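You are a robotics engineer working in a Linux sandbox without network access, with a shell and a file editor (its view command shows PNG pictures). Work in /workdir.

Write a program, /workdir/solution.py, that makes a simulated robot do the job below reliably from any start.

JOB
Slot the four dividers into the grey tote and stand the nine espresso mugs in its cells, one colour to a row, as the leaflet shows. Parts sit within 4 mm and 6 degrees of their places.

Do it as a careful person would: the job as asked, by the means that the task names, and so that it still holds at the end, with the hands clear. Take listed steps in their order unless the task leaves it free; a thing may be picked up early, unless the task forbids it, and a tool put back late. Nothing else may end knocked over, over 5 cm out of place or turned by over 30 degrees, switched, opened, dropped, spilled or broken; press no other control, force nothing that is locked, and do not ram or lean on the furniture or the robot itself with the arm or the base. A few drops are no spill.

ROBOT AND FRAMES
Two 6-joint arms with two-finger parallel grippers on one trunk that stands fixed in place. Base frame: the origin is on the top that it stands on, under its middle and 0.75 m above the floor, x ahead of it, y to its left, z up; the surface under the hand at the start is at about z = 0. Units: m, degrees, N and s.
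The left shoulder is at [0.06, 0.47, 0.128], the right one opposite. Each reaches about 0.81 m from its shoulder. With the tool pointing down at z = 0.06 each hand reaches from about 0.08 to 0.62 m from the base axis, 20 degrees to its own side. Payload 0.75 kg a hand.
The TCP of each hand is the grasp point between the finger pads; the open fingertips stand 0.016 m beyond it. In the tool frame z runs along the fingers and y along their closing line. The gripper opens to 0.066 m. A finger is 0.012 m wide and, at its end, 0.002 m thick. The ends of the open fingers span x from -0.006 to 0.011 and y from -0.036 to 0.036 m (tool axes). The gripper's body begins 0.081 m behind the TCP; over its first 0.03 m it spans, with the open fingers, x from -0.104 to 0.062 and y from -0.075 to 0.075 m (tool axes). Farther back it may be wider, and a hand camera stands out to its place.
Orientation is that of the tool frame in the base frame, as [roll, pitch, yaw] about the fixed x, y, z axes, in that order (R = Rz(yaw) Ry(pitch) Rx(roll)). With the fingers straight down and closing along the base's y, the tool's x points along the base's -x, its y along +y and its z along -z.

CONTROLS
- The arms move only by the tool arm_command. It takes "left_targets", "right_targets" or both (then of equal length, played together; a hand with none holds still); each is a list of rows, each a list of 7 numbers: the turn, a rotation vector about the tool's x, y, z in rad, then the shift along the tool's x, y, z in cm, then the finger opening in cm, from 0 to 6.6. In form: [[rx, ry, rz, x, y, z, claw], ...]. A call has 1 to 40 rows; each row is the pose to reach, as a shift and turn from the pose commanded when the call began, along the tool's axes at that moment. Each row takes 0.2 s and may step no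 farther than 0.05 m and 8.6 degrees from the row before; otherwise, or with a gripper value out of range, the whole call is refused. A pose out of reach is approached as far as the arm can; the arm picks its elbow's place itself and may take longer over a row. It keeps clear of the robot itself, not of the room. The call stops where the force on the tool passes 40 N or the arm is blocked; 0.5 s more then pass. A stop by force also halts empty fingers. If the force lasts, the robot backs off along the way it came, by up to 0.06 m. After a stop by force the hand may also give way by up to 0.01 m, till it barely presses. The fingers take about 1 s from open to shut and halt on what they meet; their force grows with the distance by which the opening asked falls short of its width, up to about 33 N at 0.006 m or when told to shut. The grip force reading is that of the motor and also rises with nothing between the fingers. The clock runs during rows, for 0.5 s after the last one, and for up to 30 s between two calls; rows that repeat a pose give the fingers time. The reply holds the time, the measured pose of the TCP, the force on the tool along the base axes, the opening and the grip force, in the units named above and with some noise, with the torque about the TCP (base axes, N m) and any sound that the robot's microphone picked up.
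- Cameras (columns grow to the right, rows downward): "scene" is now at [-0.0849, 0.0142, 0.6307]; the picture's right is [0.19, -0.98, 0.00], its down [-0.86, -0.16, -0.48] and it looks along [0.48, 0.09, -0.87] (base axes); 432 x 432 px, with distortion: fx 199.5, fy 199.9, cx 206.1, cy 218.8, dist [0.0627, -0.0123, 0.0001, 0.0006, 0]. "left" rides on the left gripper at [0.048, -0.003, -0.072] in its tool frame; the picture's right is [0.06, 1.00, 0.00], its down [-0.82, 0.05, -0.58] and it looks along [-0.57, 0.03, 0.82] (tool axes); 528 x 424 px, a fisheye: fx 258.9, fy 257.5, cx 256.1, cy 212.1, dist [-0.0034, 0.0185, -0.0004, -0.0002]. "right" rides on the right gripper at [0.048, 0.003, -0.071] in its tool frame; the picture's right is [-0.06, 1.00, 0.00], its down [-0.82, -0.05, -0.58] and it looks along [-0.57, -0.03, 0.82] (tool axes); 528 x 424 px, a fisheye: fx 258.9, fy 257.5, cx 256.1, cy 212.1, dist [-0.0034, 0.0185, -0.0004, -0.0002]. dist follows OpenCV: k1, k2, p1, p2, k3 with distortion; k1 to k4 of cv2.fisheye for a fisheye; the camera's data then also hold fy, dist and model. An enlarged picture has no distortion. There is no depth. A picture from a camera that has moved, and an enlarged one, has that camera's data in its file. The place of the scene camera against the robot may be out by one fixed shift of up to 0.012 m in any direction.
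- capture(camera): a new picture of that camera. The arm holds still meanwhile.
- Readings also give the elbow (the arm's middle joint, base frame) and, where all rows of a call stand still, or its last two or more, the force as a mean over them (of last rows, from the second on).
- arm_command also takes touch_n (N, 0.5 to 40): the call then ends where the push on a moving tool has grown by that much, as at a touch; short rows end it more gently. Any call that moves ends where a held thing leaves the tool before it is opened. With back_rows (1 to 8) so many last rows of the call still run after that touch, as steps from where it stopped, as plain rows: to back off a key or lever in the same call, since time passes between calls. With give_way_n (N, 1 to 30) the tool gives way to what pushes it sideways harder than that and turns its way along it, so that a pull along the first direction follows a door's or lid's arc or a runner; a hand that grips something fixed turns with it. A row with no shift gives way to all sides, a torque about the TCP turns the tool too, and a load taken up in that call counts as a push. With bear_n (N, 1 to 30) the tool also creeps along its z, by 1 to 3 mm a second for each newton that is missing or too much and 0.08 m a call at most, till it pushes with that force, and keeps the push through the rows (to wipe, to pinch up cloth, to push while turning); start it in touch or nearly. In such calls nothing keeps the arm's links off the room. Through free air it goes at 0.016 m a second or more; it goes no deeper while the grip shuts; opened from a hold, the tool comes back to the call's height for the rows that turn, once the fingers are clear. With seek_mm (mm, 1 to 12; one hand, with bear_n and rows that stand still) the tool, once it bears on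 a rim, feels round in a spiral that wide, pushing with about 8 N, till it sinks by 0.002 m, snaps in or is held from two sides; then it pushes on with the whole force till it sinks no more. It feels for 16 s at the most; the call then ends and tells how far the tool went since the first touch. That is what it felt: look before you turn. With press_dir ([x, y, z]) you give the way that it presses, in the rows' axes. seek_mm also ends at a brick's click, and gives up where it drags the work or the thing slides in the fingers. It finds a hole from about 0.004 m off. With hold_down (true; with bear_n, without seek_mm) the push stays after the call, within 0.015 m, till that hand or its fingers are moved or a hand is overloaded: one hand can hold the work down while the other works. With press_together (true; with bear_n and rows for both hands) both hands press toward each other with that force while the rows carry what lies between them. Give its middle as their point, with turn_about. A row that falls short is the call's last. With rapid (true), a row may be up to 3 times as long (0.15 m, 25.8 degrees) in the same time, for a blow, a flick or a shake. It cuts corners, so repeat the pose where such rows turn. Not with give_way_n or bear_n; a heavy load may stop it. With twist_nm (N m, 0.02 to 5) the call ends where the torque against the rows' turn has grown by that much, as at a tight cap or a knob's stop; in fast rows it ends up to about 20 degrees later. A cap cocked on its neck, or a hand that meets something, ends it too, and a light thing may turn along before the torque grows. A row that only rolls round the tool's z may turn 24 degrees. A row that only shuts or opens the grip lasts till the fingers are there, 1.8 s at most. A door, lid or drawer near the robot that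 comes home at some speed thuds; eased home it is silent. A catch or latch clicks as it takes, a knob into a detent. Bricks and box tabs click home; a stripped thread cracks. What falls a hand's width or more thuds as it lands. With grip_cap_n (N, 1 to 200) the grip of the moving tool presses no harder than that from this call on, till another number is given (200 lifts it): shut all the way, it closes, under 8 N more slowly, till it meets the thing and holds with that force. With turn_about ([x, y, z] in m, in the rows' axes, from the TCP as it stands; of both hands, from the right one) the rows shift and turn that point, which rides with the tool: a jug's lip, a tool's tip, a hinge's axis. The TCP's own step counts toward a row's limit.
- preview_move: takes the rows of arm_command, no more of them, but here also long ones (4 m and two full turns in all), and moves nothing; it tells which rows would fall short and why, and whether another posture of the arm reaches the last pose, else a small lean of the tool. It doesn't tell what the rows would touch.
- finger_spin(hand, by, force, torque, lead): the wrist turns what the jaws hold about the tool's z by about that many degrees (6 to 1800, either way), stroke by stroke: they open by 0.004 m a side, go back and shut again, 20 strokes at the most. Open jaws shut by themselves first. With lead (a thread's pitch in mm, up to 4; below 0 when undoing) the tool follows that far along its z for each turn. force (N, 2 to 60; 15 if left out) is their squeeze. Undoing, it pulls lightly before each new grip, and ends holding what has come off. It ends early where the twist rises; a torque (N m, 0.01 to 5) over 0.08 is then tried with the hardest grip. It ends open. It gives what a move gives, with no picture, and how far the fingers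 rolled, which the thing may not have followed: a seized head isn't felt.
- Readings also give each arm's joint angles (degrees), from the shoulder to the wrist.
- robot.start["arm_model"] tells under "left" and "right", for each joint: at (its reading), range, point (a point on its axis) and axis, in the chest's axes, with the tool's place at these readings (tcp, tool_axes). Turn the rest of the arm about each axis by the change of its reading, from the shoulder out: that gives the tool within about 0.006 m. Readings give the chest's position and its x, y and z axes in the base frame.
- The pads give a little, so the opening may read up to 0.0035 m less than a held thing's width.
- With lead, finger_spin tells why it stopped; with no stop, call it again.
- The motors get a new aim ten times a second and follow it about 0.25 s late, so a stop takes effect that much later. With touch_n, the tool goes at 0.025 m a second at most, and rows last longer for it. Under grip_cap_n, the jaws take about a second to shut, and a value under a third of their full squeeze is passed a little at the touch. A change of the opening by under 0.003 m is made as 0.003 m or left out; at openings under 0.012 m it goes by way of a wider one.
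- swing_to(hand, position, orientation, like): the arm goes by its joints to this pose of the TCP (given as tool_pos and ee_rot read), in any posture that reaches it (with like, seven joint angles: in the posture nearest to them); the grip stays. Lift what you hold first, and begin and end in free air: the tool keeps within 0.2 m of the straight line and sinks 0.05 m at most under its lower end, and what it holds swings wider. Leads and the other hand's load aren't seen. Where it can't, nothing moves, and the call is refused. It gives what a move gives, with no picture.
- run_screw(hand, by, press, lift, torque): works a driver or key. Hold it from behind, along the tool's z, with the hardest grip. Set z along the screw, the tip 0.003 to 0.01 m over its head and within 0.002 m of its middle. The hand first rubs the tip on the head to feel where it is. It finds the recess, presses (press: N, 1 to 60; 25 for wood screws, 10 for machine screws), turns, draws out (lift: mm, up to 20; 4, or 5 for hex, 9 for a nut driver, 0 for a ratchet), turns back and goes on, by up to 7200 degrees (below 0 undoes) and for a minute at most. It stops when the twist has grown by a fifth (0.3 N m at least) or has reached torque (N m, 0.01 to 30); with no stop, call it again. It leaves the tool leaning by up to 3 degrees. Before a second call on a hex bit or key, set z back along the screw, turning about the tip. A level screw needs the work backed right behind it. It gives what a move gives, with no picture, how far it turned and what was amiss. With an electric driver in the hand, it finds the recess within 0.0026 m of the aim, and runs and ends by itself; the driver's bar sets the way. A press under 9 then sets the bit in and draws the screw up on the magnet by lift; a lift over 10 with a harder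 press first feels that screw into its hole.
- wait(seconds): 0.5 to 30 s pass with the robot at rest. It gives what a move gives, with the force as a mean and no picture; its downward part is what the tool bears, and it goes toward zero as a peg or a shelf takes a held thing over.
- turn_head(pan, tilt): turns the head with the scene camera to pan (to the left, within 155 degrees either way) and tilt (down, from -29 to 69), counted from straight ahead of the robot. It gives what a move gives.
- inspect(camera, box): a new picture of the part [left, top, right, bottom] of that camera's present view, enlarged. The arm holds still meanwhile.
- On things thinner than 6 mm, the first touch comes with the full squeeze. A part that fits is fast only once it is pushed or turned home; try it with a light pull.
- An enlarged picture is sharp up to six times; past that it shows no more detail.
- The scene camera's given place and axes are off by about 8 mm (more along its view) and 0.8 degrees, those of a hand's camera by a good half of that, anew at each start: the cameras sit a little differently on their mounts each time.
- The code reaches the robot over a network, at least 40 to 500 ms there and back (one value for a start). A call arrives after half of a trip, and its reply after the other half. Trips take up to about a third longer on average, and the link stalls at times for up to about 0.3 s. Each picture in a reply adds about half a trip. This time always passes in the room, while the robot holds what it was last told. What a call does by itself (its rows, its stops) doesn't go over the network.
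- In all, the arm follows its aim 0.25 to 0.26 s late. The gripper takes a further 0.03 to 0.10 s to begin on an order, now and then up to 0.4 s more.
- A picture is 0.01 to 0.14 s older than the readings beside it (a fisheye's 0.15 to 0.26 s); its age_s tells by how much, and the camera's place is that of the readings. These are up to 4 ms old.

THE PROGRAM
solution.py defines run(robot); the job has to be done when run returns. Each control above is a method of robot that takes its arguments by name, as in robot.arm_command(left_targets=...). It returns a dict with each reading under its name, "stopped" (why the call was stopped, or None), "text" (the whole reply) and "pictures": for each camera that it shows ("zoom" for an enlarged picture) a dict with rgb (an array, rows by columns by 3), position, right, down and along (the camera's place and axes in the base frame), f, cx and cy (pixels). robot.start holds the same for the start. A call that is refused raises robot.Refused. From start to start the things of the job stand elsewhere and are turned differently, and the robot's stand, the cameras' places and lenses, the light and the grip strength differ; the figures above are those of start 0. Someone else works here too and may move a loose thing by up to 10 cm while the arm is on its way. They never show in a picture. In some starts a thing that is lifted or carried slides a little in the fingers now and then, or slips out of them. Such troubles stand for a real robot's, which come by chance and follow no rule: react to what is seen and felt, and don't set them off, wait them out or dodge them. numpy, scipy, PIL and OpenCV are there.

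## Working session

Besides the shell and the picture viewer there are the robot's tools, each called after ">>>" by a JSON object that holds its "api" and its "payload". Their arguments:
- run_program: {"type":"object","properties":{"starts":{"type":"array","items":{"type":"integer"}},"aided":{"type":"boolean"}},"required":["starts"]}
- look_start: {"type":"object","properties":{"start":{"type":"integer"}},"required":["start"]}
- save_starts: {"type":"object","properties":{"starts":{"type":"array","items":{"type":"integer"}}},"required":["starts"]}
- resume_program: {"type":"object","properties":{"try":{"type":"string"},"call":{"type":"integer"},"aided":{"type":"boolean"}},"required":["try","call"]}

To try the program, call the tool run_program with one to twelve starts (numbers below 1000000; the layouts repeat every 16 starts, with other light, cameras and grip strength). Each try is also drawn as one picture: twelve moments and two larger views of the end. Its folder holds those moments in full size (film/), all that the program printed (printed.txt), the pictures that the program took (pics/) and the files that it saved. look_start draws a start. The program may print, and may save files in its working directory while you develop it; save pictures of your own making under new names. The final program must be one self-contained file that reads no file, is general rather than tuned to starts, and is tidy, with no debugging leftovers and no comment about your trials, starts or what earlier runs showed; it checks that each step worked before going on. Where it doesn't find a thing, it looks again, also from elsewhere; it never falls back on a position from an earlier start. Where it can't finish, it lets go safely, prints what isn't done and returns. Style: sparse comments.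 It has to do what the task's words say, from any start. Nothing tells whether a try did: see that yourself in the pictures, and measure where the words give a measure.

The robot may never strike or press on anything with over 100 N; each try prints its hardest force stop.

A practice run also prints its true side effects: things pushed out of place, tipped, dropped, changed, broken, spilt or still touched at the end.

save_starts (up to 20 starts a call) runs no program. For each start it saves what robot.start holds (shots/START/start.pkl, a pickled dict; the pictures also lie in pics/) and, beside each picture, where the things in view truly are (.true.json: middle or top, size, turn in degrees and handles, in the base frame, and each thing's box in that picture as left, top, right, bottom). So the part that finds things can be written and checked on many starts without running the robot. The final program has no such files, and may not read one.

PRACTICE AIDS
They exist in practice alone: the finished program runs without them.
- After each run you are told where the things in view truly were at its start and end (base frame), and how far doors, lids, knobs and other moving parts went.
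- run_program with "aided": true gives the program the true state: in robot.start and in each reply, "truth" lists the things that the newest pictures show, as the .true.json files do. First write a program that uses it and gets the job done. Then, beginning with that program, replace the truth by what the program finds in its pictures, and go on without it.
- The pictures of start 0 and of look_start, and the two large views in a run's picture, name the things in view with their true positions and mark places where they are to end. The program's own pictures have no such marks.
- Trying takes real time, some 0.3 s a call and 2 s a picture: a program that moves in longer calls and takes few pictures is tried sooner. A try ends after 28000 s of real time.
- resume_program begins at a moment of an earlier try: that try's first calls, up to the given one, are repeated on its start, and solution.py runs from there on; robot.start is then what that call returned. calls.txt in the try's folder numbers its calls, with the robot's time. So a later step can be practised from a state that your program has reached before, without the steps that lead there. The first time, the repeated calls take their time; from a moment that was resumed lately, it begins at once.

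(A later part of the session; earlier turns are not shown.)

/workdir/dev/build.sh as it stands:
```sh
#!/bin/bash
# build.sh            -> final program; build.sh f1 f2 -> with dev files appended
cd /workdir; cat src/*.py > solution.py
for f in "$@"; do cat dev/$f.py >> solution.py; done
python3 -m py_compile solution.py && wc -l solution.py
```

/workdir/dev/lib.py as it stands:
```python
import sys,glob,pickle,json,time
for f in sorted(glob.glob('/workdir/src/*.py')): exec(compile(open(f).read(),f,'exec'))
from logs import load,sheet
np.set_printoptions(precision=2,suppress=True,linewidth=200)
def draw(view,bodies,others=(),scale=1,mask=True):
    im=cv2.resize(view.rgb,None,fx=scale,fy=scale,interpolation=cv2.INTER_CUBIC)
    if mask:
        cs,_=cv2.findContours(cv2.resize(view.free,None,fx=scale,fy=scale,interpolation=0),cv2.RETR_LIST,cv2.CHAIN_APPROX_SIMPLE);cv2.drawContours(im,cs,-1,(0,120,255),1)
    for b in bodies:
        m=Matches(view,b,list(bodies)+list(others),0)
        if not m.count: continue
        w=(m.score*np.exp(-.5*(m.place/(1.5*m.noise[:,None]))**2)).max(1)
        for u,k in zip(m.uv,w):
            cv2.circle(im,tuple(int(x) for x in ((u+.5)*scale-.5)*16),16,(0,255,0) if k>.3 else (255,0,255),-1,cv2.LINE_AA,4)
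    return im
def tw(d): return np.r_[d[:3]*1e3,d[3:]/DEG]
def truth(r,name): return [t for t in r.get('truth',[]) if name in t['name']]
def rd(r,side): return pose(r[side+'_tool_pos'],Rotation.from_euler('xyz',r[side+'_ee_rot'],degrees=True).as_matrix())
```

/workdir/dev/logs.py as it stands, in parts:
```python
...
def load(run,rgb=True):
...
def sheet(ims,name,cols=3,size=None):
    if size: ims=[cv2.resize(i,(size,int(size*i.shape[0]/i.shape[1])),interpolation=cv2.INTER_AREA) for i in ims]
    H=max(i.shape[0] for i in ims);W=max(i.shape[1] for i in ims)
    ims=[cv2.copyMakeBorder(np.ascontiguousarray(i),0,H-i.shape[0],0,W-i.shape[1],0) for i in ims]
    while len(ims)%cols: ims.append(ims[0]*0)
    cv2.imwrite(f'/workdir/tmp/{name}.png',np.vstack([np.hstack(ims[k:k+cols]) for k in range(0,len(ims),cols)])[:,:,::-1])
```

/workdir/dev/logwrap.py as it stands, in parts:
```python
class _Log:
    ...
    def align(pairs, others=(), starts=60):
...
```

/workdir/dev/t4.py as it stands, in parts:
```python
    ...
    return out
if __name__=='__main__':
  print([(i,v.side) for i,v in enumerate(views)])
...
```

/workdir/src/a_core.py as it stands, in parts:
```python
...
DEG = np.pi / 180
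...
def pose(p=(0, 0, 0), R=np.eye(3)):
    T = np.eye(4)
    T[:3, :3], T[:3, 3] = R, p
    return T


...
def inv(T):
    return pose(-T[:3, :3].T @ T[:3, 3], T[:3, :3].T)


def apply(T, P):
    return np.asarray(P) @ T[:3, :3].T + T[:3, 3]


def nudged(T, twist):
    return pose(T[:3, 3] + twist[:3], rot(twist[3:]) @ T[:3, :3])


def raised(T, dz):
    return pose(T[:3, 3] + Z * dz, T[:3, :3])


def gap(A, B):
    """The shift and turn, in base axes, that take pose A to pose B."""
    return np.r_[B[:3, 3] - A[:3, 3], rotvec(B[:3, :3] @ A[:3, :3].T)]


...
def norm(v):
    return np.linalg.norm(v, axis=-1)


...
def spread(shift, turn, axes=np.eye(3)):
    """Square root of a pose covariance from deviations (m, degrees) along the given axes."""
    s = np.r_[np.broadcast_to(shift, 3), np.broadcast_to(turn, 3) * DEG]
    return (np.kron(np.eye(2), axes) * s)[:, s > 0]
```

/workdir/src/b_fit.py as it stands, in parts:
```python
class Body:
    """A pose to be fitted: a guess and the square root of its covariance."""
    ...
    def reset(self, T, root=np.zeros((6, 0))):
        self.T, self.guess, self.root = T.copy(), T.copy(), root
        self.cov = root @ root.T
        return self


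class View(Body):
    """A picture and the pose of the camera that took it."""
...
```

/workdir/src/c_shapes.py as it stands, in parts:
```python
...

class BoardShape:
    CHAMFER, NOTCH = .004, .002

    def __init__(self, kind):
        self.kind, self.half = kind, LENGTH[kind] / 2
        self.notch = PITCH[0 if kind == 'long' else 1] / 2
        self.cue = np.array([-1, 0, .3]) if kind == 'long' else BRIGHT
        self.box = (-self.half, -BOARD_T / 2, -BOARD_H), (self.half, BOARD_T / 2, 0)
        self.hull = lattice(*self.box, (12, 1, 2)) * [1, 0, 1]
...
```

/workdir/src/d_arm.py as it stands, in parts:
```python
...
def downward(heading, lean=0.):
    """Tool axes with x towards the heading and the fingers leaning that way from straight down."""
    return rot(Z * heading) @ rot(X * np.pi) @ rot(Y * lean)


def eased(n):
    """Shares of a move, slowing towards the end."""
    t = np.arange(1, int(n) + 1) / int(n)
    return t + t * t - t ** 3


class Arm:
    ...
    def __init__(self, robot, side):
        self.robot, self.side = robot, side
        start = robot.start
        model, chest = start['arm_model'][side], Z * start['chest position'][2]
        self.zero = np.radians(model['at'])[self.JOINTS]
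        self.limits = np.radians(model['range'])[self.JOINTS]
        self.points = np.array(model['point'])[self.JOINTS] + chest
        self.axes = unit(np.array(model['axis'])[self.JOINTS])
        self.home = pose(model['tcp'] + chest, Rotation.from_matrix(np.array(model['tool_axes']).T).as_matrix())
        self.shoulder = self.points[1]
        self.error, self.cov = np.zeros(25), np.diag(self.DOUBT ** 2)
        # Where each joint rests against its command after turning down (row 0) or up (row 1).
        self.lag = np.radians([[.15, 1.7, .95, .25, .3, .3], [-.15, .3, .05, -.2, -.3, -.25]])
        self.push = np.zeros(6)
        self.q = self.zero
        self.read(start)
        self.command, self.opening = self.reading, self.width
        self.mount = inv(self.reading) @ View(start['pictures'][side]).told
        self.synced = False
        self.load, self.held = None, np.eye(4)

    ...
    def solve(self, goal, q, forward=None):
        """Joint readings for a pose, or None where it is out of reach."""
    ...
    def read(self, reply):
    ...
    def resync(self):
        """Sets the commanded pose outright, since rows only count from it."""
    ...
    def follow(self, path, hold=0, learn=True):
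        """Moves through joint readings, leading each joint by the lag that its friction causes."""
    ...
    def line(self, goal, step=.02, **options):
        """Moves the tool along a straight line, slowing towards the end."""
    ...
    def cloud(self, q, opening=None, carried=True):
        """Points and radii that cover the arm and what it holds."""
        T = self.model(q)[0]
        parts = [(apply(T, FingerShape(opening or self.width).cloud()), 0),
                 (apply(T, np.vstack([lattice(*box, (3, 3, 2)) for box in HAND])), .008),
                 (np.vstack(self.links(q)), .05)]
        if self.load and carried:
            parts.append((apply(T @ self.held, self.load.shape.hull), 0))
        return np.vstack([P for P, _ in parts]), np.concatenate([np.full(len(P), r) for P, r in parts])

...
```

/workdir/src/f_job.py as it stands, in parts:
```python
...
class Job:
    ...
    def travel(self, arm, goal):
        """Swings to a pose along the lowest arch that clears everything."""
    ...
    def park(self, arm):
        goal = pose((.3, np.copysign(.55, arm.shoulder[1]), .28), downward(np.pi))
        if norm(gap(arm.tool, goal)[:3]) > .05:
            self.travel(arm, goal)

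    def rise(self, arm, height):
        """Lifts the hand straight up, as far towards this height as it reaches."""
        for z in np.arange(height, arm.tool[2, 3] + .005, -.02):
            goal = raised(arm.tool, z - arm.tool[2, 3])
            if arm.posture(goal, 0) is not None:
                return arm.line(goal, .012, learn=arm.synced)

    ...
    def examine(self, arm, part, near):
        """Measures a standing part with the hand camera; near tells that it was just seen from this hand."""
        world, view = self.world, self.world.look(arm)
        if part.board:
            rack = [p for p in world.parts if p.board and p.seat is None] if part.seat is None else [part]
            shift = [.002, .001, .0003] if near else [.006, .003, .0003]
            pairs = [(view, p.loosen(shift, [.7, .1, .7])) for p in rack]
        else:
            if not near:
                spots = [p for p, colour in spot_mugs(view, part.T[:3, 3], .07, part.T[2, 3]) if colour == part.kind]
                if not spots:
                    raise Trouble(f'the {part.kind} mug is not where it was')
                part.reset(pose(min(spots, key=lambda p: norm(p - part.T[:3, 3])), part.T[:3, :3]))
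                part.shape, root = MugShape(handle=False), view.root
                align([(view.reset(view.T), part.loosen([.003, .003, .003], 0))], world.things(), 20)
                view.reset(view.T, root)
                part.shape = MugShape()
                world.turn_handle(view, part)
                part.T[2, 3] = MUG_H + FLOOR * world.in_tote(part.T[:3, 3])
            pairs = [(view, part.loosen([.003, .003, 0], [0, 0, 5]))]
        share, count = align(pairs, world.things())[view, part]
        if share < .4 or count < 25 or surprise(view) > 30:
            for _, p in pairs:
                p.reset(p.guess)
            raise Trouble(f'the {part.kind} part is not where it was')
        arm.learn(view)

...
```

```bash
cd /workdir/dev && cat > fits.py <<'E'
from lib import *
class Run:
    def __init__(s,run):
        s.L=load(run,rgb=False);s.pics={};s.fits={};s.truth={}
        for n,kw,r in s.L:
            for p in r.get('pictures',{}).values(): s.pics[p['index']]=p;s.truth[p['index']]=r
            if n=='note' and kw['name']=='fit': s.fits[kw['n']]=kw
    def view(s,i):
        p=dict(s.pics[i]);p['rgb']=np.ascontiguousarray(cv2.imread(p['file'])[:,:,::-1]);v=View(p);v.index=i;return v
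    def fit(s,n):
        f=s.fits[n];O=[]
        for o in f['objs']:
            if o['free'] is not None:
                b=s.view(o['index']);b.free=cv2.imdecode(o['free'],0)
            else:
                c,d=o['shape'];sh=globals()[c]
                sh=sh(d['kind']) if c=='BoardShape' else sh(d['opening']) if c=='FingerShape' else sh(d['handle']) if c=='MugShape' else sh()
                b=Body(o['T'],shape=sh)
            b.reset(o['guess'],o['root']);b.T=o['T'].copy();b.name=o['name'];O.append(b)
        return [(O[i],O[j]) for i,j in f['pairs']],[b for b in O if not isinstance(b,View)]
    def draw(s,n,scale=1.5,refit=False):
        pairs,others=s.fit(n)
        if refit: print(list(align(pairs,others,s.fits[n]['starts']).values()))
        ims=[]
        for v in dict.fromkeys(p[0] for p in pairs):
            im=draw(v,[b for w,b in pairs if w is v],others,scale);cv2.putText(im,f'#{n} v{v.index}',(5,20),0,.6,(255,255,0),2);ims.append(im)
        return ims
if __name__=='__main__':
    r=Run(sys.argv[1]);ims=[]
    for a in sys.argv[2:]:
        ims+=[r.view(int(a[1:])).rgb] if a[0]=='v' else r.draw(int(a),1.25)
    sheet(ims,'a',min(3,len(ims)))
E
python3 fits.py 008 58 68 70; python3 - <<'E'
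from fits import *
r=Run('008')
for i in (38,41,44,52,55,58,64,67,76):
    print(i,[(t['centre'],t['yaw'],t['tilt'],t['foot_top_z']) for t in truth(r.truth[i],'long')+truth(r.truth[i],'grey tote')])
E
```

```text
38 [([0.383, -0.044, 0.088], -85.0, 1, [0.064, 0.112]), ([0.37, -0.313, 0.028], 0.0, 0, [0.005, 0.051]), ([0.346, -0.048, 0.028], -85.0, 0, [0.0, 0.056])]
41 [([0.384, -0.044, 0.063], -85.0, 0, [0.04, 0.086]), ([0.37, -0.313, 0.028], 0.0, 0, [0.005, 0.051]), ([0.346, -0.048, 0.028], -85.0, 0, [0.0, 0.056])]
44 [([0.383, -0.044, 0.029], -85.0, 0, [0.006, 0.052]), ([0.37, -0.313, 0.028], 0.0, 0, [0.005, 0.051]), ([0.346, -0.048, 0.028], -85.0, 0, [0.0, 0.056])]
52 [([0.383, -0.044, 0.029], -85.0, 0, [0.006, 0.052]), ([0.31, -0.05, 0.088], -85.0, 1, [0.064, 0.112]), ([0.346, -0.048, 0.028], -85.0, 0, [0.0, 0.056])]
55 [([0.383, -0.044, 0.029], -85.0, 0, [0.006, 0.052]), ([0.31, -0.05, 0.068], -85.0, 4, [0.036, 0.099]), ([0.347, -0.047, 0.028], -85.0, 0, [0.0, 0.056])]
58 [([0.383, -0.044, 0.029], -85.0, 0, [0.006, 0.052]), ([0.313, -0.052, 0.086], -85.0, 1, [0.062, 0.11]), ([0.347, -0.047, 0.028], -85.0, 0, [0.0, 0.056])]
64 [([0.383, -0.044, 0.029], -85.0, 0, [0.006, 0.052]), ([0.311, -0.05, 0.089], -85.0, 1, [0.064, 0.113]), ([0.347, -0.047, 0.028], -85.0, 0, [0.0, 0.056])]
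67 [([0.383, -0.044, 0.029], -85.0, 0, [0.006, 0.052]), ([0.31, -0.05, 0.062], -85.0, 1, [0.037, 0.086]), ([0.347, -0.047, 0.028], -85.0, 0, [0.0, 0.056])]
76 [([0.383, -0.044, 0.029], -85.0, 0, [0.006, 0.052]), ([0.311, -0.051, 0.065], -85.0, 4, [0.033, 0.097]), ([0.347, -0.047, 0.028], -85.0, 0, [0.0, 0.056])]
```

View /workdir/tmp/a.png

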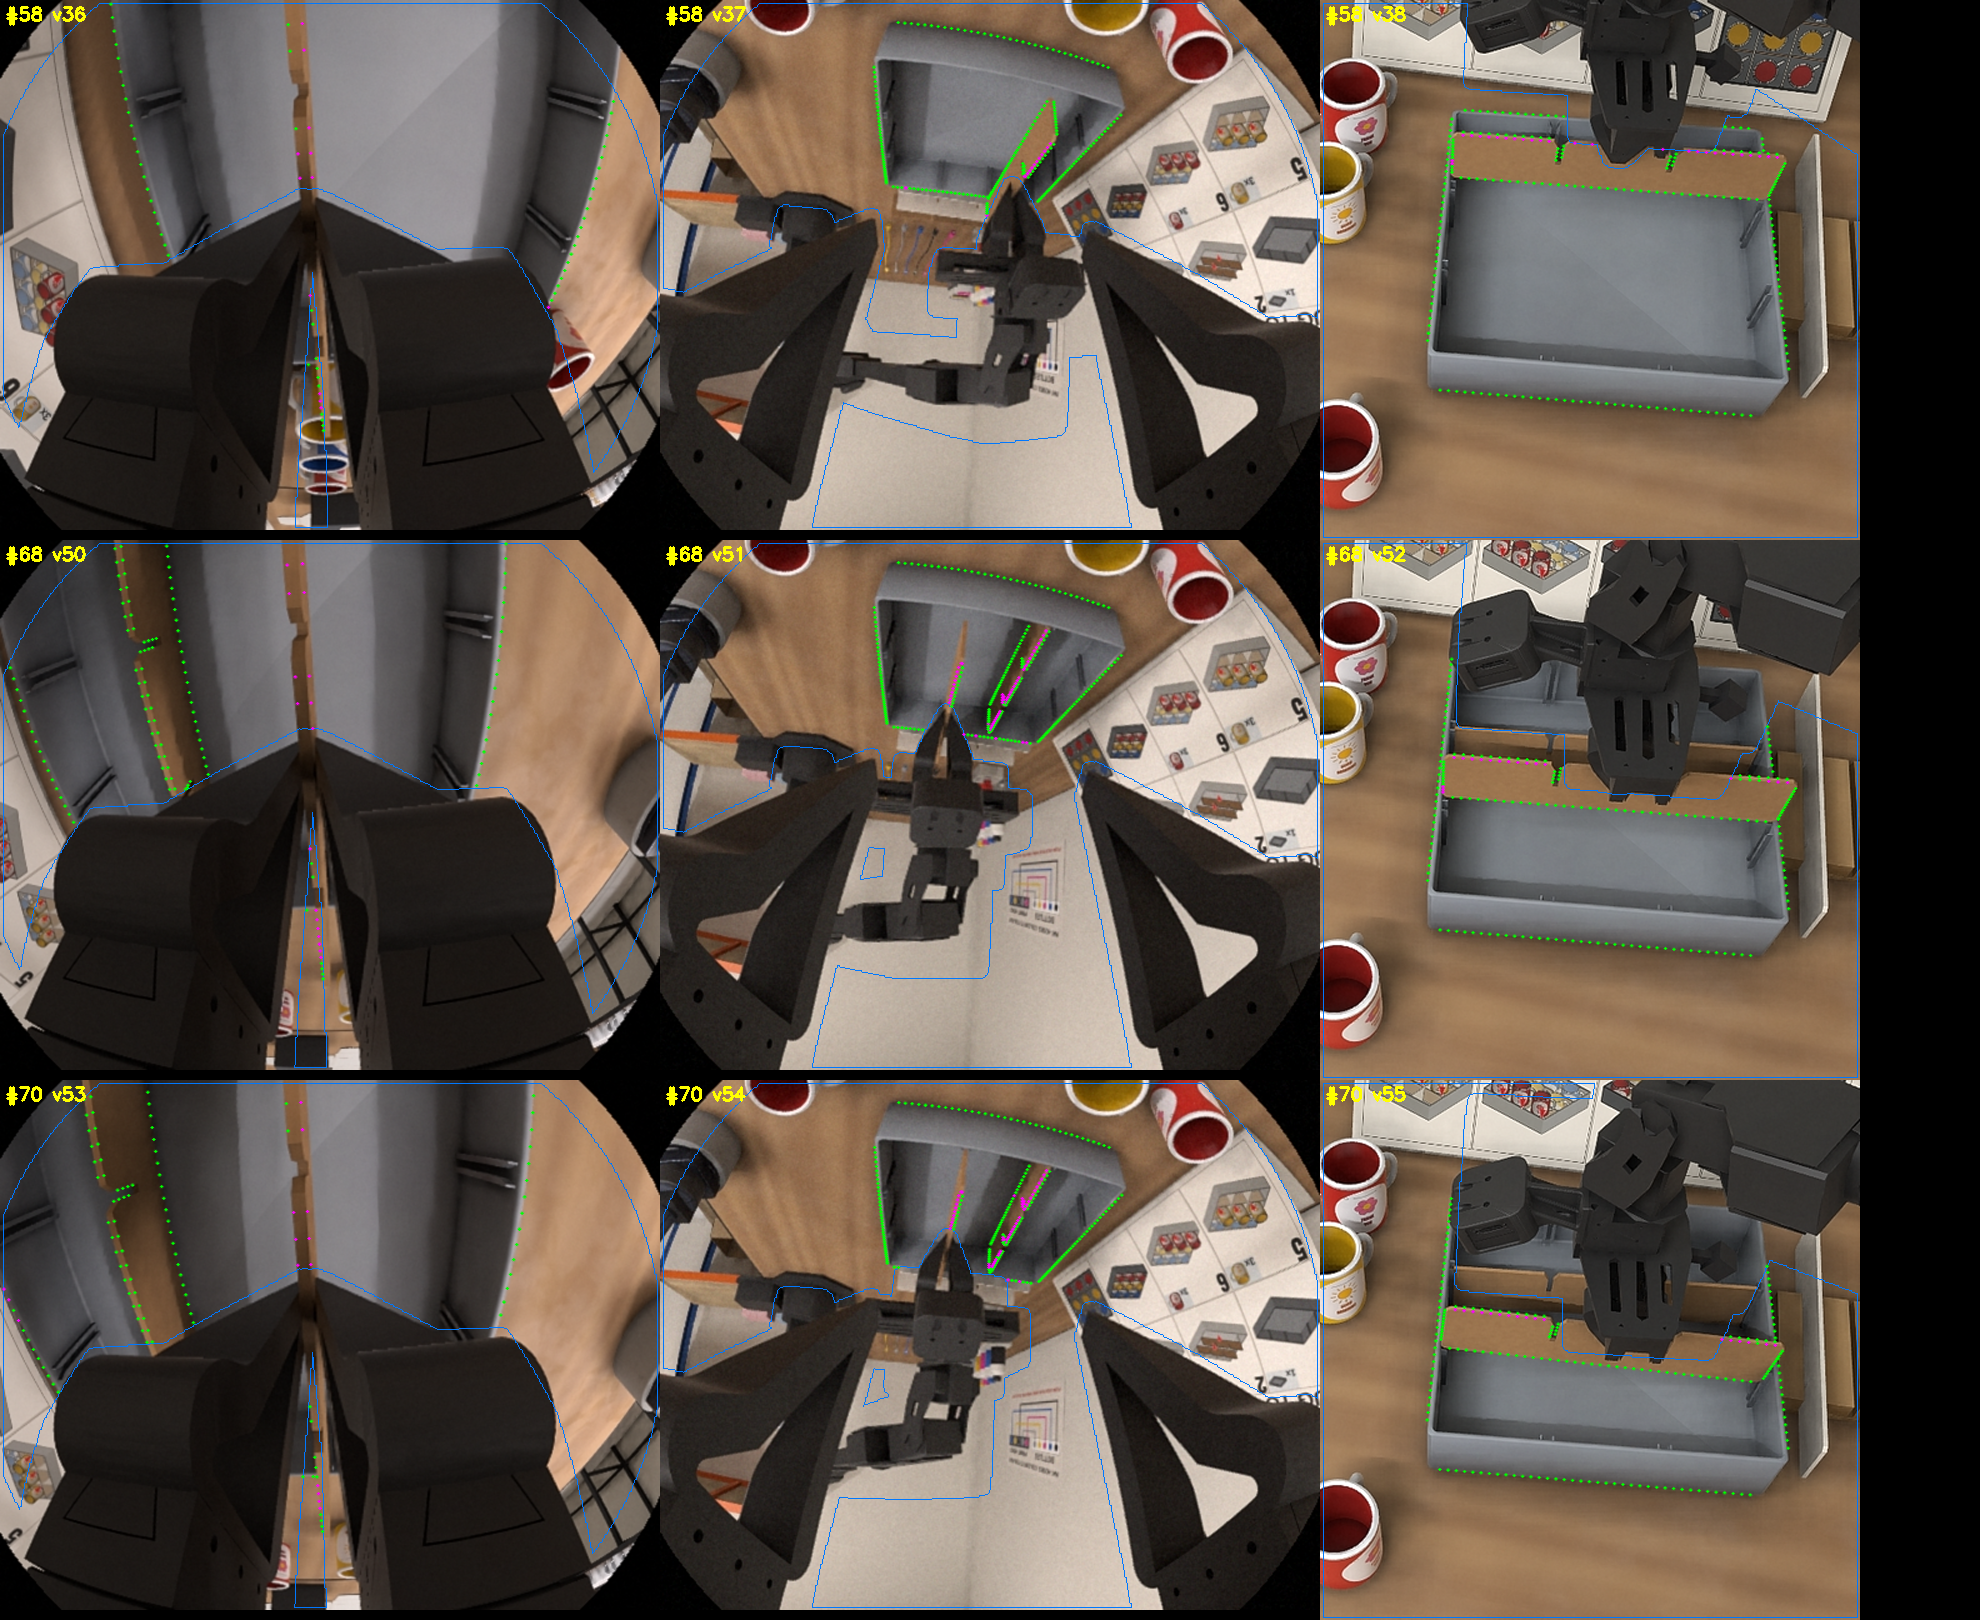

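```bash
cd /workdir/dev && python3 - <<'E'
from fits import *
r=Run('008')
for n,f in r.fits.items():
    if f['who']!='measure_load': continue
    O=f['objs'];v=O[0];b=O[1];t=[o for o in O if o['name']=='Tote'][0]
    rel=inv(t['T'])@b['T'];e=apply(rel,[[.1175,0,-.046],[-.1175,0,-.046]])*1e3
    print(n,e.ravel(),'incam guess',(inv(b['guess'])@v['guess'])[:3,3]*1e3,'fit',(inv(b['T'])@v['T'])[:3,3]*1e3,'roll %.2f'%(rel[2,1]/DEG))
ims=[]
for i,box in ((50,(340,20,430,110)),(36,(90,40,180,130)),(55,(340,190,430,280)),(52,(340,170,430,260)),(55,(70,160,160,250)),(67,(340,190,430,280))):
    im=r.view(i).rgb[box[1]:box[3],box[0]:box[2]];ims.append(cv2.resize((255*(im/255)**.7).astype(np.uint8),(450,450),interpolation=cv2.INTER_CUBIC))
sheet(ims,'a',3)
E
```

```text
52 [ 116.79   36.68   56.51 -118.2    38.22   58.06] incam guess [44.27 -4.02 67.63] fit [43.67 -4.28 72.33] roll 0.27
54 [ 118.28   36.71   58.18 -116.71   37.4    56.62] incam guess [44.37 -3.46 73.45] fit [44.15 -3.98 71.49] roll -0.19
56 [ 118.     37.35   58.92 -117.     36.52   57.87] incam guess [44.83 -3.   72.26] fit [44.69 -4.01 74.59] roll -0.60
58 [ 117.75   37.07   62.26 -117.25   37.79   63.15] incam guess [45.2  -3.07 75.16] fit [44.4  -4.18 74.79] roll -0.32
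60 [ 117.83   37.4    38.82 -117.16   38.68   37.61] incam guess [45.19 -3.15 75.42] fit [45.14 -4.07 75.06] roll 0.15
66 [ 117.04  -39.95   59.19 -117.95  -37.85   60.15] incam guess [44.22 -4.08 67.15] fit [45.37 -4.71 69.68] roll -0.01
68 [ 117.42  -37.47   63.11 -117.58  -36.35   63.17] incam guess [46.14 -3.46 70.59] fit [45.77 -4.45 69.26] roll 0.04
70 [ 115.3   -37.67   35.86 -119.19  -37.95   51.32] incam guess [46.53 -3.43 70.05] fit [40.51 -5.13 71.31] roll -0.50
72 [ 119.71  -35.31   61.8  -115.29  -34.19   61.25] incam guess [41.07 -3.99 72.42] fit [40.28 -4.65 71.68] roll 0.26
74 [ 118.06  -36.91   63.94 -116.93  -34.7    63.78] incam guess [40.78 -3.55 72.43] fit [40.62 -4.5  71.38] roll 0.03
76 [ 117.46  -37.26   64.02 -117.54  -36.81   64.22] incam guess [41.31 -3.84 71.83] fit [40.74 -4.5  71.17] roll -0.31
78 [ 116.62  -39.21   39.01 -118.35  -36.56   36.99] incam guess [41.38 -3.59 71.85] fit [42.23 -4.43 70.12] roll -0.37
80 [ 120.23  -33.05   61.78 -114.75  -34.66   64.44] incam guess [42.96 -3.39 70.6 ] fit [40.35 -4.61 71.49] roll 0.17
82 [ 117.37  -37.1    63.81 -117.63  -36.87   64.61] incam guess [41.02 -3.6  72.12] fit [40.69 -4.53 71.16] roll 0.02
84 [ 116.15  -37.26   32.29 -118.35  -35.78   47.52] incam guess [41.43 -3.26 72.05] fit [35.06 -5.47 75.59] roll 0.04
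86 [ 117.74  -35.51   64.42 -117.26  -36.71   64.27] incam guess [35.58 -4.38 76.15] fit [35.48 -4.64 73.16] roll -0.21
88 [ 119.13  -34.86   54.71 -114.1   -37.61   26.08] incam guess [36.49 -3.67 73.81] fit [45.78 -4.48 68.04] roll 0.48
```

View /workdir/tmp/a.png

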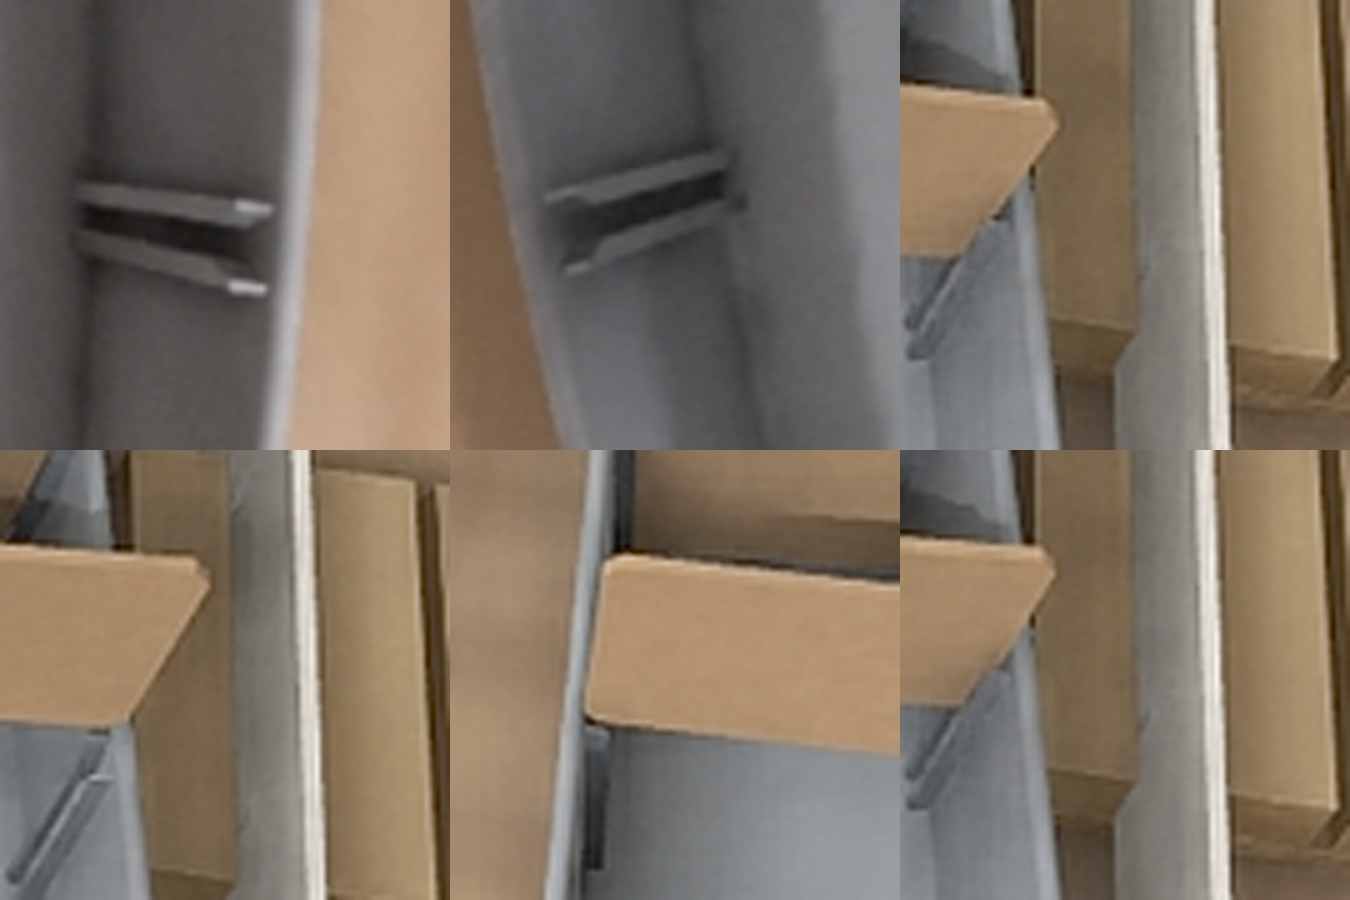

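```bash
cd /workdir/dev && python3 - <<'E'
from fits import *
r=Run('008');s=r.L[0][2]
def told(p): return pose(p['position'],Rotation.from_matrix(np.array([p['right'],p['down'],p['along']]).T).as_matrix())
M=inv(rd(s,'right'))@told(s['pictures']['right']);k=0
for n,kw,x in r.L:
    if 'right_tool_pos' in x:
        if n=='wait': print('wait',tw(gap(R,rd(x,'right'))))
        R=rd(x,'right')
    if n=='capture' and 'right' in x['pictures']:
        k+=1
        if k<22: print(x['pictures']['right']['index'],tw(gap(R,told(x['pictures']['right'])@inv(M))))
E
```

```text
wait [0. 0. 0. 0. 0. 0.]
wait [0. 0. 0. 0. 0. 0.]
wait [ 0.1  0.2 -0.6 -0.1  0.1 -0. ]
19 [ 0.17 -0.04 -0.3  -0.09  0.   -0.01]
20 [ 0.15 -0.06 -0.31 -0.1   0.01 -0.01]
wait [ 0.   -0.1   0.    0.09 -0.04  0.  ]
22 [ 0.52 -0.5  -0.08 -0.04  0.01  0.  ]
24 [ 0.87  0.74 -0.16  0.16  0.   -0.1 ]
25 [ 0.64  0.44 -0.37  0.13 -0.01 -0.08]
26 [ 0.74  0.27 -0.19  0.07  0.03 -0.07]
27 [ 0.93 -0.63 -0.49 -0.03 -0.03 -0.1 ]
30 [ 0.65 -0.24  0.29  0.   -0.1  -0.13]
33 [ 0.67 -0.14  0.    0.06 -0.03 -0.08]
36 [ 0.61 -0.1  -0.28 -0.04 -0.06 -0.  ]
39 [ 0.71 -0.37 -0.22 -0.04  0.   -0.09]
42 [ 0.86 -0.34  0.29  0.07 -0.06 -0.05]
45 [ 0.77  0.21 -0.27  0.12 -0.02 -0.06]
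46 [ 0.7   0.43 -0.55  0.07 -0.01 -0.07]
47 [ 0.7  -0.09 -0.02  0.03  0.03 -0.05]
50 [ 0.89 -0.31  0.09 -0.01  0.   -0.07]
53 [ 0.65 -0.27 -0.01  0.02  0.01 -0.06]
56 [ 0.81 -0.14  0.27  0.   -0.03 -0.06]
59 [ 0.76 -0.12 -0.11 -0.02 -0.06 -0.  ]
62 [ 0.37 -0.33 -0.4  -0.01 -0.04 -0.08]
65 [ 0.51 -0.26 -0.17 -0.01 -0.   -0.01]
```

```bash
cd /workdir/dev && cat > exp4.py <<'E'


def run(robot):
    import pickle
    rng=np.random.default_rng(1)
    j=Job(robot);rec=[]
    for a in j.arms: j.rise(a,.29);a.resync();j.park(a)
    A=j.arms[1]
    def app(goal,up,least,rows,uprows,pause):
        q=A.solve(goal,A.q);run=q-A.solve(raised(goal,up),q)
        run=np.where(np.abs(run)>least*DEG,run,least*DEG*np.sign(run))
        A.follow([A.q+(q-run-A.q)*t for t in eased(uprows+norm(q-run-A.q)/(4*DEG))],learn=False)
        A.follow([q-run*(1-t) for t in eased(rows)],hold=pause)
        return q
    V=[(.02,.8,5,4,0),(.02,.8,12,4,0),(.03,1.5,8,4,0),(.03,1.5,16,4,0),(.015,.6,16,4,0)]
    for k in range(5):
      G=pose([rng.uniform(.3,.42),rng.uniform(-.1,-.01),.16],downward((180+90*(k%2)+rng.uniform(-8,8))*DEG))
      for vi,v in enumerate(V):
        j.travel(A,pose([.37,-.28,.2],downward(np.pi)));j.travel(A,raised(G,.02))
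        for rep in range(3):
            g=nudged(G,spread(.001,.3)@rng.normal(size=6));q=app(g,*v);e=gap(A.tool,g);dq=A.q-q
            A.read(robot.wait(seconds=.5));e2=gap(A.tool,g)
            rec.append((k,vi,rep,e,e2,dq,A.lag.copy(),g))
        g2=raised(g,-.022);A.line(g2,(.005,.002)[vi%2]);rec.append((k,vi,9,gap(A.tool,g2),gap(A.tool,g2)-e2,A.q-A.solve(g2,A.q),A.lag.copy(),g2))
    pickle.dump(rec,open('rec.pkl','wb'))
E
./build.sh exp4; cat > t8.py <<'E'
from lib import *
for run in sys.argv[1:]:
    rec=pickle.load(open(glob.glob(f'../runs/{run}*')[0]+'/rec.pkl','rb'));print(run,np.degrees(rec[-1][6]).ravel())
    rms=lambda a:np.sqrt((np.array(a)**2).mean(0))
    for vi in sorted({r[1] for r in rec}):
        for nm,reps in (('first',(0,)),('again',(1,2)),('desc',(9,))):
            R=[r for r in rec if r[1]==vi and r[2] in reps]
            if R: print(vi,nm,rms([tw(r[4]) for r in R]),'dq',rms([r[5]/DEG for r in R]),'creep %.2f'%rms([norm((r[3]-r[4])[:3])*1e3 for r in R]))
E
```

```text
1487 solution.py
```

>>> {"api": "run_program", "payload": {"starts": [0,21], "aided": true}}

```text
start 0: the program crashed; ended at 14 s after 7 calls; force stops 0; side effects: none; picture: runs/009_start0/film.png
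truly, at the start (base frame, m): grey tote middle [0.346, -0.048, 0.028], turned -85.0 degrees; long divider middle [0.37, -0.241, 0.028], turned 0.0 degrees; short divider middle [0.37, -0.205, 0.028], turned 0.0 degrees; long divider middle [0.37, -0.313, 0.028], turned 0.0 degrees; short divider middle [0.37, -0.277, 0.028], turned 0.0 degrees; blue espresso mug middle [0.372, 0.253, 0.03], turned -52.0 degrees; blue espresso mug middle [0.076, 0.335, 0.03], turned -158.0 degrees; blue espresso mug middle [0.613, 0.379, 0.03], turned 33.0 degrees; yellow espresso mug middle [0.239, 0.289, 0.03], turned -169.0 degrees; yellow espresso mug middle [0.465, 0.3, 0.03], turned -53.0 degrees; yellow espresso mug middle [0.374, 0.165, 0.03], turned -37.0 degrees; red espresso mug middle [0.465, 0.164, 0.03], turned -42.0 degrees; red espresso mug middle [0.368, 0.361, 0.03], turned -33.0 degrees; red espresso mug middle [0.158, 0.111, 0.03], turned -6.0 degrees; red ink valve middle [0.477, -0.445, 0.046], turned to 0.0 degrees (shut 0.0, open 90.0); pink hose plug middle [0.406, -0.503, 0.006], turned 179.0 degrees
truly, at the end (base frame, m): grey tote middle [0.346, -0.048, 0.028], turned -85.0 degrees; long divider middle [0.37, -0.241, 0.028], turned 0.0 degrees; short divider middle [0.37, -0.205, 0.028], turned 0.0 degrees; long divider middle [0.37, -0.313, 0.028], turned 0.0 degrees; short divider middle [0.37, -0.277, 0.028], turned 0.0 degrees; blue espresso mug middle [0.372, 0.253, 0.03], turned -52.0 degrees; blue espresso mug middle [0.076, 0.335, 0.03], turned -158.0 degrees; blue espresso mug middle [0.613, 0.379, 0.03], turned 33.0 degrees; yellow espresso mug middle [0.239, 0.289, 0.03], turned -169.0 degrees; yellow espresso mug middle [0.465, 0.3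, 0.03], turned -53.0 degrees; yellow espresso mug middle [0.374, 0.165, 0.03], turned -37.0 degrees; red espresso mug middle [0.465, 0.164, 0.03], turned -42.0 degrees; red espresso mug middle [0.368, 0.361, 0.03], turned -33.0 degrees; red espresso mug middle [0.158, 0.111, 0.03], turned -6.0 degrees; address label middle [0.278, 0.675, 0.075], turned -90.0 degrees; red ink valve middle [0.477, -0.445, 0.046], turned to 0.0 degrees (shut 0.0, open 90.0)
truly, parts that move: red ink valve turns from 0 (shut) to 90 (open) degrees: 0 at the start, 0 to 0 on the way, 0 at the end
Traceback (most recent call last):
  File "solution.py", line 1481, in run
    j.travel(A,pose([.37,-.28,.2],downward(np.pi)));j.travel(A,raised(G,.02))
                                                    ~~~~~~~~^^^^^^^^^^^^^^^^^
  File "solution.py", line 1071, in travel
    raise Trouble(f'{arm.side} arm: out of reach')
<run_path>.Trouble: right arm: out of reach

start 21: the program crashed; ended at 16 s after 8 calls; force stops 0; side effects: none; picture: runs/009_start21/film.png
truly, at the start (base frame, m): grey tote middle [0.379, -0.038, 0.028], turned 11.0 degrees; long divider middle [0.37, -0.241, 0.028], turned 0.0 degrees; short divider middle [0.37, -0.205, 0.028], turned 0.0 degrees; long divider middle [0.37, -0.313, 0.028], turned 0.0 degrees; short divider middle [0.37, -0.277, 0.028], turned 0.0 degrees; blue espresso mug middle [0.13, 0.269, 0.03], turned 138.0 degrees; blue espresso mug middle [0.1, 0.084, 0.03], turned 137.0 degrees; blue espresso mug middle [0.551, 0.436, 0.03], turned -43.0 degrees; yellow espresso mug middle [0.253, 0.453, 0.03], turned 106.0 degrees; yellow espresso mug middle [0.549, 0.286, 0.03], turned 13.0 degrees; yellow espresso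 mug middle [0.322, 0.174, 0.03], turned -44.0 degrees; red espresso mug middle [0.436, 0.209, 0.03], turned -29.0 degrees; red espresso mug middle [0.432, 0.337, 0.03], turned 16.0 degrees; red espresso mug middle [0.28, 0.337, 0.03], turned 95.0 degrees; tote leaflet middle [0.634, -0.02, 0.133], turned -90.0 degrees; red ink valve middle [0.477, -0.445, 0.046], turned to 0.0 degrees (shut 0.0, open 90.0)
truly, at the end (base frame, m): grey tote middle [0.379, -0.038, 0.028], turned 11.0 degrees; long divider middle [0.37, -0.241, 0.028], turned 0.0 degrees; short divider middle [0.37, -0.205, 0.028], turned 0.0 degrees; long divider middle [0.37, -0.313, 0.028], turned 0.0 degrees; short divider middle [0.37, -0.277, 0.028], turned 0.0 degrees; blue espresso mug middle [0.13, 0.269, 0.03], turned 138.0 degrees; blue espresso mug middle [0.1, 0.084, 0.03], turned 137.0 degrees; blue espresso mug middle [0.551, 0.436, 0.03], turned -43.0 degrees; yellow espresso mug middle [0.253, 0.453, 0.03], turned 106.0 degrees; yellow espresso mug middle [0.549, 0.286, 0.03], turned 13.0 degrees; yellow espresso mug middle [0.322, 0.174, 0.03], turned -44.0 degrees; red espresso mug middle [0.436, 0.209, 0.03], turned -29.0 degrees; red espresso mug middle [0.432, 0.337, 0.03], turned 16.0 degrees; red espresso mug middle [0.28, 0.337, 0.03], turned 95.0 degrees; address label middle [0.278, 0.675, 0.075], turned -90.0 degrees; red ink valve middle [0.477, -0.445, 0.046], turned to 0.0 degrees (shut 0.0, open 90.0)
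truly, parts that move: red ink valve turns from 0 (shut) to 90 (open) degrees: 0 at the start, 0 to 0 on the way, 0 at the end
Traceback (most recent call last):
  File "solution.py", line 1481, in run
    j.travel(A,pose([.37,-.28,.2],downward(np.pi)));j.travel(A,raised(G,.02))
                                                    ~~~~~~~~^^^^^^^^^^^^^^^^^
  File "solution.py", line 1071, in travel
    raise Trouble(f'{arm.side} arm: out of reach')
<run_path>.Trouble: right arm: out of reach
```

```bash
cd /workdir/dev && python3 t8.py 009_start0 009_start21
```

```text
Traceback (most recent call last):
  File "/workdir/dev/t8.py", line 3, in <module>
    rec=pickle.load(open(glob.glob(f'../runs/{run}*')[0]+'/rec.pkl','rb'));print(run,np.degrees(rec[-1][6]).ravel())
                    ~~~~^^^^^^^^^^^^^^^^^^^^^^^^^^^^^^^^^^^^^^^^^^^^^^^^^
FileNotFoundError: [Errno 2] No such file or directory: '../runs/009_start0/rec.pkl'
```

```bash
cd /workdir/dev && sed -i 's/rng.uniform(.3,.42),rng.uniform(-.1,-.01),.16/rng.uniform(.3,.39),rng.uniform(-.11,-.045),.135/' exp4.py && ./build.sh exp4; wc -l ../src/*
```

```text
1487 solution.py
   94 ../src/a_core.py
  195 ../src/b_fit.py
  166 ../src/c_shapes.py
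  124 ../src/c_spot.py
  251 ../src/d_arm.py
  201 ../src/e_world.py
  431 ../src/f_job.py
 1462 total
```

>>> {"api": "run_program", "payload": {"starts": [0,17], "aided": true}}

```text
start 0: the program ran to its end; ended at 723 s after 326 calls; force stops 0; side effects: none; picture: runs/010_start0/film.png
truly, at the start (base frame, m): grey tote middle [0.346, -0.048, 0.028], turned -85.0 degrees; long divider middle [0.37, -0.241, 0.028], turned 0.0 degrees; short divider middle [0.37, -0.205, 0.028], turned 0.0 degrees; long divider middle [0.37, -0.313, 0.028], turned 0.0 degrees; short divider middle [0.37, -0.277, 0.028], turned 0.0 degrees; blue espresso mug middle [0.372, 0.253, 0.03], turned -52.0 degrees; blue espresso mug middle [0.076, 0.335, 0.03], turned -158.0 degrees; blue espresso mug middle [0.613, 0.379, 0.03], turned 33.0 degrees; yellow espresso mug middle [0.239, 0.289, 0.03], turned -169.0 degrees; yellow espresso mug middle [0.465, 0.3, 0.03], turned -53.0 degrees; yellow espresso mug middle [0.374, 0.165, 0.03], turned -37.0 degrees; red espresso mug middle [0.465, 0.164, 0.03], turned -42.0 degrees; red espresso mug middle [0.368, 0.361, 0.03], turned -33.0 degrees; red espresso mug middle [0.158, 0.111, 0.03], turned -6.0 degrees; red ink valve middle [0.477, -0.445, 0.046], turned to 0.0 degrees (shut 0.0, open 90.0); pink hose plug middle [0.406, -0.503, 0.006], turned 179.0 degrees
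truly, at the end (base frame, m): grey tote middle [0.346, -0.048, 0.028], turned -85.0 degrees; long divider middle [0.37, -0.241, 0.028], turned 0.0 degrees; short divider middle [0.37, -0.205, 0.028], turned 0.0 degrees; long divider middle [0.37, -0.313, 0.028], turned 0.0 degrees; short divider middle [0.37, -0.277, 0.028], turned 0.0 degrees; blue espresso mug middle [0.372, 0.253, 0.03], turned -52.0 degrees; blue espresso mug middle [0.076, 0.335, 0.03], turned -158.0 degrees; blue espresso mug middle [0.613, 0.379, 0.03], turned 33.0 degrees; yellow espresso mug middle [0.239, 0.289, 0.03], turned -169.0 degrees; yellow espresso mug middle [0.465, 0.3, 0.03], turned -53.0 degrees; yellow espresso mug middle [0.374, 0.165, 0.03], turned -37.0 degrees; red espresso mug middle [0.465, 0.164, 0.03], turned -42.0 degrees; red espresso mug middle [0.368, 0.361, 0.03], turned -33.0 degrees; red espresso mug middle [0.158, 0.111, 0.03], turned -6.0 degrees; address label middle [0.278, 0.675, 0.075], turned -90.0 degrees; tote leaflet middle [0.634, -0.02, 0.133], turned -90.0 degrees
truly, parts that move: red ink valve turns from 0 (shut) to 90 (open) degrees: 0 at the start, 0 to 0 on the way, 0 at the end

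start 17: the program ran to its end; ended at 716 s after 327 calls; force stops 0; side effects: none; picture: runs/010_start17/film.png
truly, at the start (base frame, m): grey tote middle [0.381, -0.031, 0.028], turned -91.0 degrees; long divider middle [0.37, -0.241, 0.028], turned 0.0 degrees; short divider middle [0.37, -0.205, 0.028], turned 0.0 degrees; long divider middle [0.37, -0.313, 0.028], turned 0.0 degrees; short divider middle [0.37, -0.277, 0.028], turned 0.0 degrees; blue espresso mug middle [0.365, 0.254, 0.03], turned -82.0 degrees; blue espresso mug middle [0.17, -0.063, 0.03], turned -74.0 degrees; blue espresso mug middle [0.467, 0.307, 0.03], turned -103.0 degrees; yellow espresso mug middle [0.457, 0.462, 0.03], turned -179.0 degrees; yellow espresso mug middle [0.11, 0.167, 0.03], turned -115.0 degrees; yellow espresso mug middle [0.374, 0.165, 0.03], turned -37.0 degrees; red espresso mug middle [0.465, 0.165, 0.03], turned -42.0 degrees; red espresso mug middle [0.053, 0.279, 0.03], turned 160.0 degrees; red espresso mug middle [0.234, 0.366, 0.03], turned 73.0 degrees; tote leaflet middle [0.629, -0.01, 0.133], turned -89.0 degrees; red ink valve middle [0.477, -0.445, 0.046], turned to 0.0 degrees (shut 0.0, open 90.0)
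truly, at the end (base frame, m): grey tote middle [0.332, -0.006, 0.028], turned -91.0 degrees; long divider middle [0.37, -0.241, 0.028], turned 0.0 degrees; short divider middle [0.37, -0.205, 0.028], turned 0.0 degrees; long divider middle [0.37, -0.313, 0.028], turned 0.0 degrees; short divider middle [0.37, -0.277, 0.028], turned 0.0 degrees; blue espresso mug middle [0.365, 0.254, 0.03], turned -82.0 degrees; blue espresso mug middle [0.17, -0.063, 0.03], turned -74.0 degrees; blue espresso mug middle [0.467, 0.307, 0.03], turned -103.0 degrees; yellow espresso mug middle [0.457, 0.462, 0.03], turned -179.0 degrees; yellow espresso mug middle [0.11, 0.167, 0.03], turned -115.0 degrees; yellow espresso mug middle [0.374, 0.165, 0.03], turned -37.0 degrees; red espresso mug middle [0.465, 0.165, 0.03], turned -42.0 degrees; red espresso mug middle [0.053, 0.279, 0.03], turned 160.0 degrees; red espresso mug middle [0.234, 0.366, 0.03], turned 73.0 degrees; address label middle [0.278, 0.675, 0.075], turned -90.0 degrees; tote leaflet middle [0.629, -0.01, 0.133], turned -89.0 degrees
truly, parts that move: red ink valve turns from 0 (shut) to 90 (open) degrees: 0 at the start, 0 to 0 on the way, 0 at the end
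```

```bash
cd /workdir/dev && python3 t8.py 010_start0 010_start17
```

```text
010_start0 [ 0.18  1.81  0.95  0.05 -0.   -0.08 -0.17  0.45  0.25 -0.2  -0.3  -0.14]
0 first [0.65 0.55 0.71 0.15 0.19 0.15] dq [0.15 0.08 0.19 0.23 0.12 0.1 ] creep 0.41
0 again [0.4  0.53 0.65 0.11 0.16 0.16] dq [0.08 0.12 0.22 0.15 0.18 0.18] creep 0.65
0 desc [0.61 0.4  1.02 0.23 0.36 0.14] dq [0.1  0.08 0.12 0.27 0.1  0.15] creep 1.05
1 first [0.17 0.57 1.07 0.15 0.23 0.12] dq [0.1  0.08 0.25 0.22 0.21 0.15] creep 0.53
1 again [0.54 0.58 0.93 0.25 0.21 0.11] dq [0.05 0.19 0.31 0.22 0.29 0.13] creep 0.40
1 desc [0.75 0.94 1.48 0.28 0.23 0.17] dq [0.07 0.21 0.39 0.09 0.31 0.07] creep 1.28
2 first [0.34 0.48 1.96 0.24 0.32 0.11] dq [0.1  0.29 0.19 0.23 0.19 0.09] creep 0.62
2 again [0.63 0.43 0.87 0.08 0.22 0.15] dq [0.13 0.12 0.23 0.22 0.18 0.16] creep 0.37
2 desc [0.74 0.61 0.83 0.17 0.18 0.25] dq [0.07 0.07 0.18 0.16 0.19 0.18] creep 0.83
3 first [0.24 0.76 1.4  0.27 0.17 0.14] dq [0.05 0.11 0.28 0.24 0.25 0.16] creep 0.33
3 again [0.52 0.43 1.23 0.22 0.22 0.13] dq [0.09 0.29 0.37 0.19 0.33 0.16] creep 0.45
3 desc [0.78 0.52 0.95 0.15 0.3  0.08] dq [0.05 0.14 0.24 0.13 0.25 0.12] creep 1.31
4 first [0.48 0.87 0.68 0.17 0.16 0.11] dq [0.06 0.07 0.14 0.19 0.14 0.15] creep 0.41
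4 again [0.72 0.49 1.26 0.24 0.19 0.09] dq [0.1  0.18 0.13 0.17 0.16 0.13] creep 0.44
4 desc [0.76 0.8  2.66 0.48 0.3  0.15] dq [0.1  0.1  0.25 0.18 0.17 0.06] creep 1.78
010_start17 [ 0.19  1.64  0.95  0.12  0.23  0.14 -0.07  0.34  0.07 -0.27 -0.3  -0.17]
0 first [0.48 0.46 0.65 0.18 0.22 0.12] dq [0.06 0.11 0.21 0.18 0.31 0.12] creep 0.38
0 again [0.46 0.5  0.95 0.11 0.15 0.06] dq [0.07 0.09 0.2  0.17 0.13 0.06] creep 0.70
0 desc [0.39 0.62 1.62 0.1  0.11 0.1 ] dq [0.03 0.1  0.11 0.05 0.13 0.08] creep 1.30
1 first [0.78 0.65 2.16 0.31 0.21 0.06] dq [0.07 0.22 0.19 0.11 0.13 0.05] creep 0.34
1 again [0.58 0.52 0.78 0.16 0.22 0.18] dq [0.06 0.13 0.2  0.2  0.23 0.17] creep 0.40
1 desc [1.39 1.03 1.64 0.15 0.32 0.3 ] dq [0.1  0.1  0.41 0.17 0.38 0.15] creep 1.17
2 first [0.92 0.53 1.22 0.17 0.23 0.04] dq [0.12 0.28 0.28 0.22 0.24 0.13] creep 0.33
2 again [0.3  0.36 0.67 0.16 0.16 0.11] dq [0.08 0.13 0.22 0.15 0.22 0.15] creep 0.43
2 desc [0.3  0.76 1.53 0.2  0.13 0.33] dq [0.06 0.19 0.22 0.12 0.13 0.33] creep 0.71
3 first [0.51 0.22 0.42 0.15 0.2  0.13] dq [0.06 0.1  0.27 0.13 0.32 0.1 ] creep 0.61
3 again [0.45 0.51 2.04 0.23 0.21 0.1 ] dq [0.08 0.28 0.29 0.2  0.25 0.11] creep 0.35
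3 desc [0.42 0.61 3.26 0.27 0.19 0.2 ] dq [0.05 0.11 0.32 0.1  0.31 0.13] creep 2.76
4 first [0.79 0.59 1.5  0.25 0.2  0.09] dq [0.05 0.08 0.21 0.08 0.26 0.09] creep 0.39
4 again [0.5  0.58 1.47 0.14 0.14 0.09] dq [0.06 0.11 0.23 0.14 0.22 0.1 ] creep 0.56
4 desc [0.67 0.65 2.81 0.15 0.17 0.08] dq [0.05 0.1  0.37 0.13 0.34 0.1 ] creep 1.89
```

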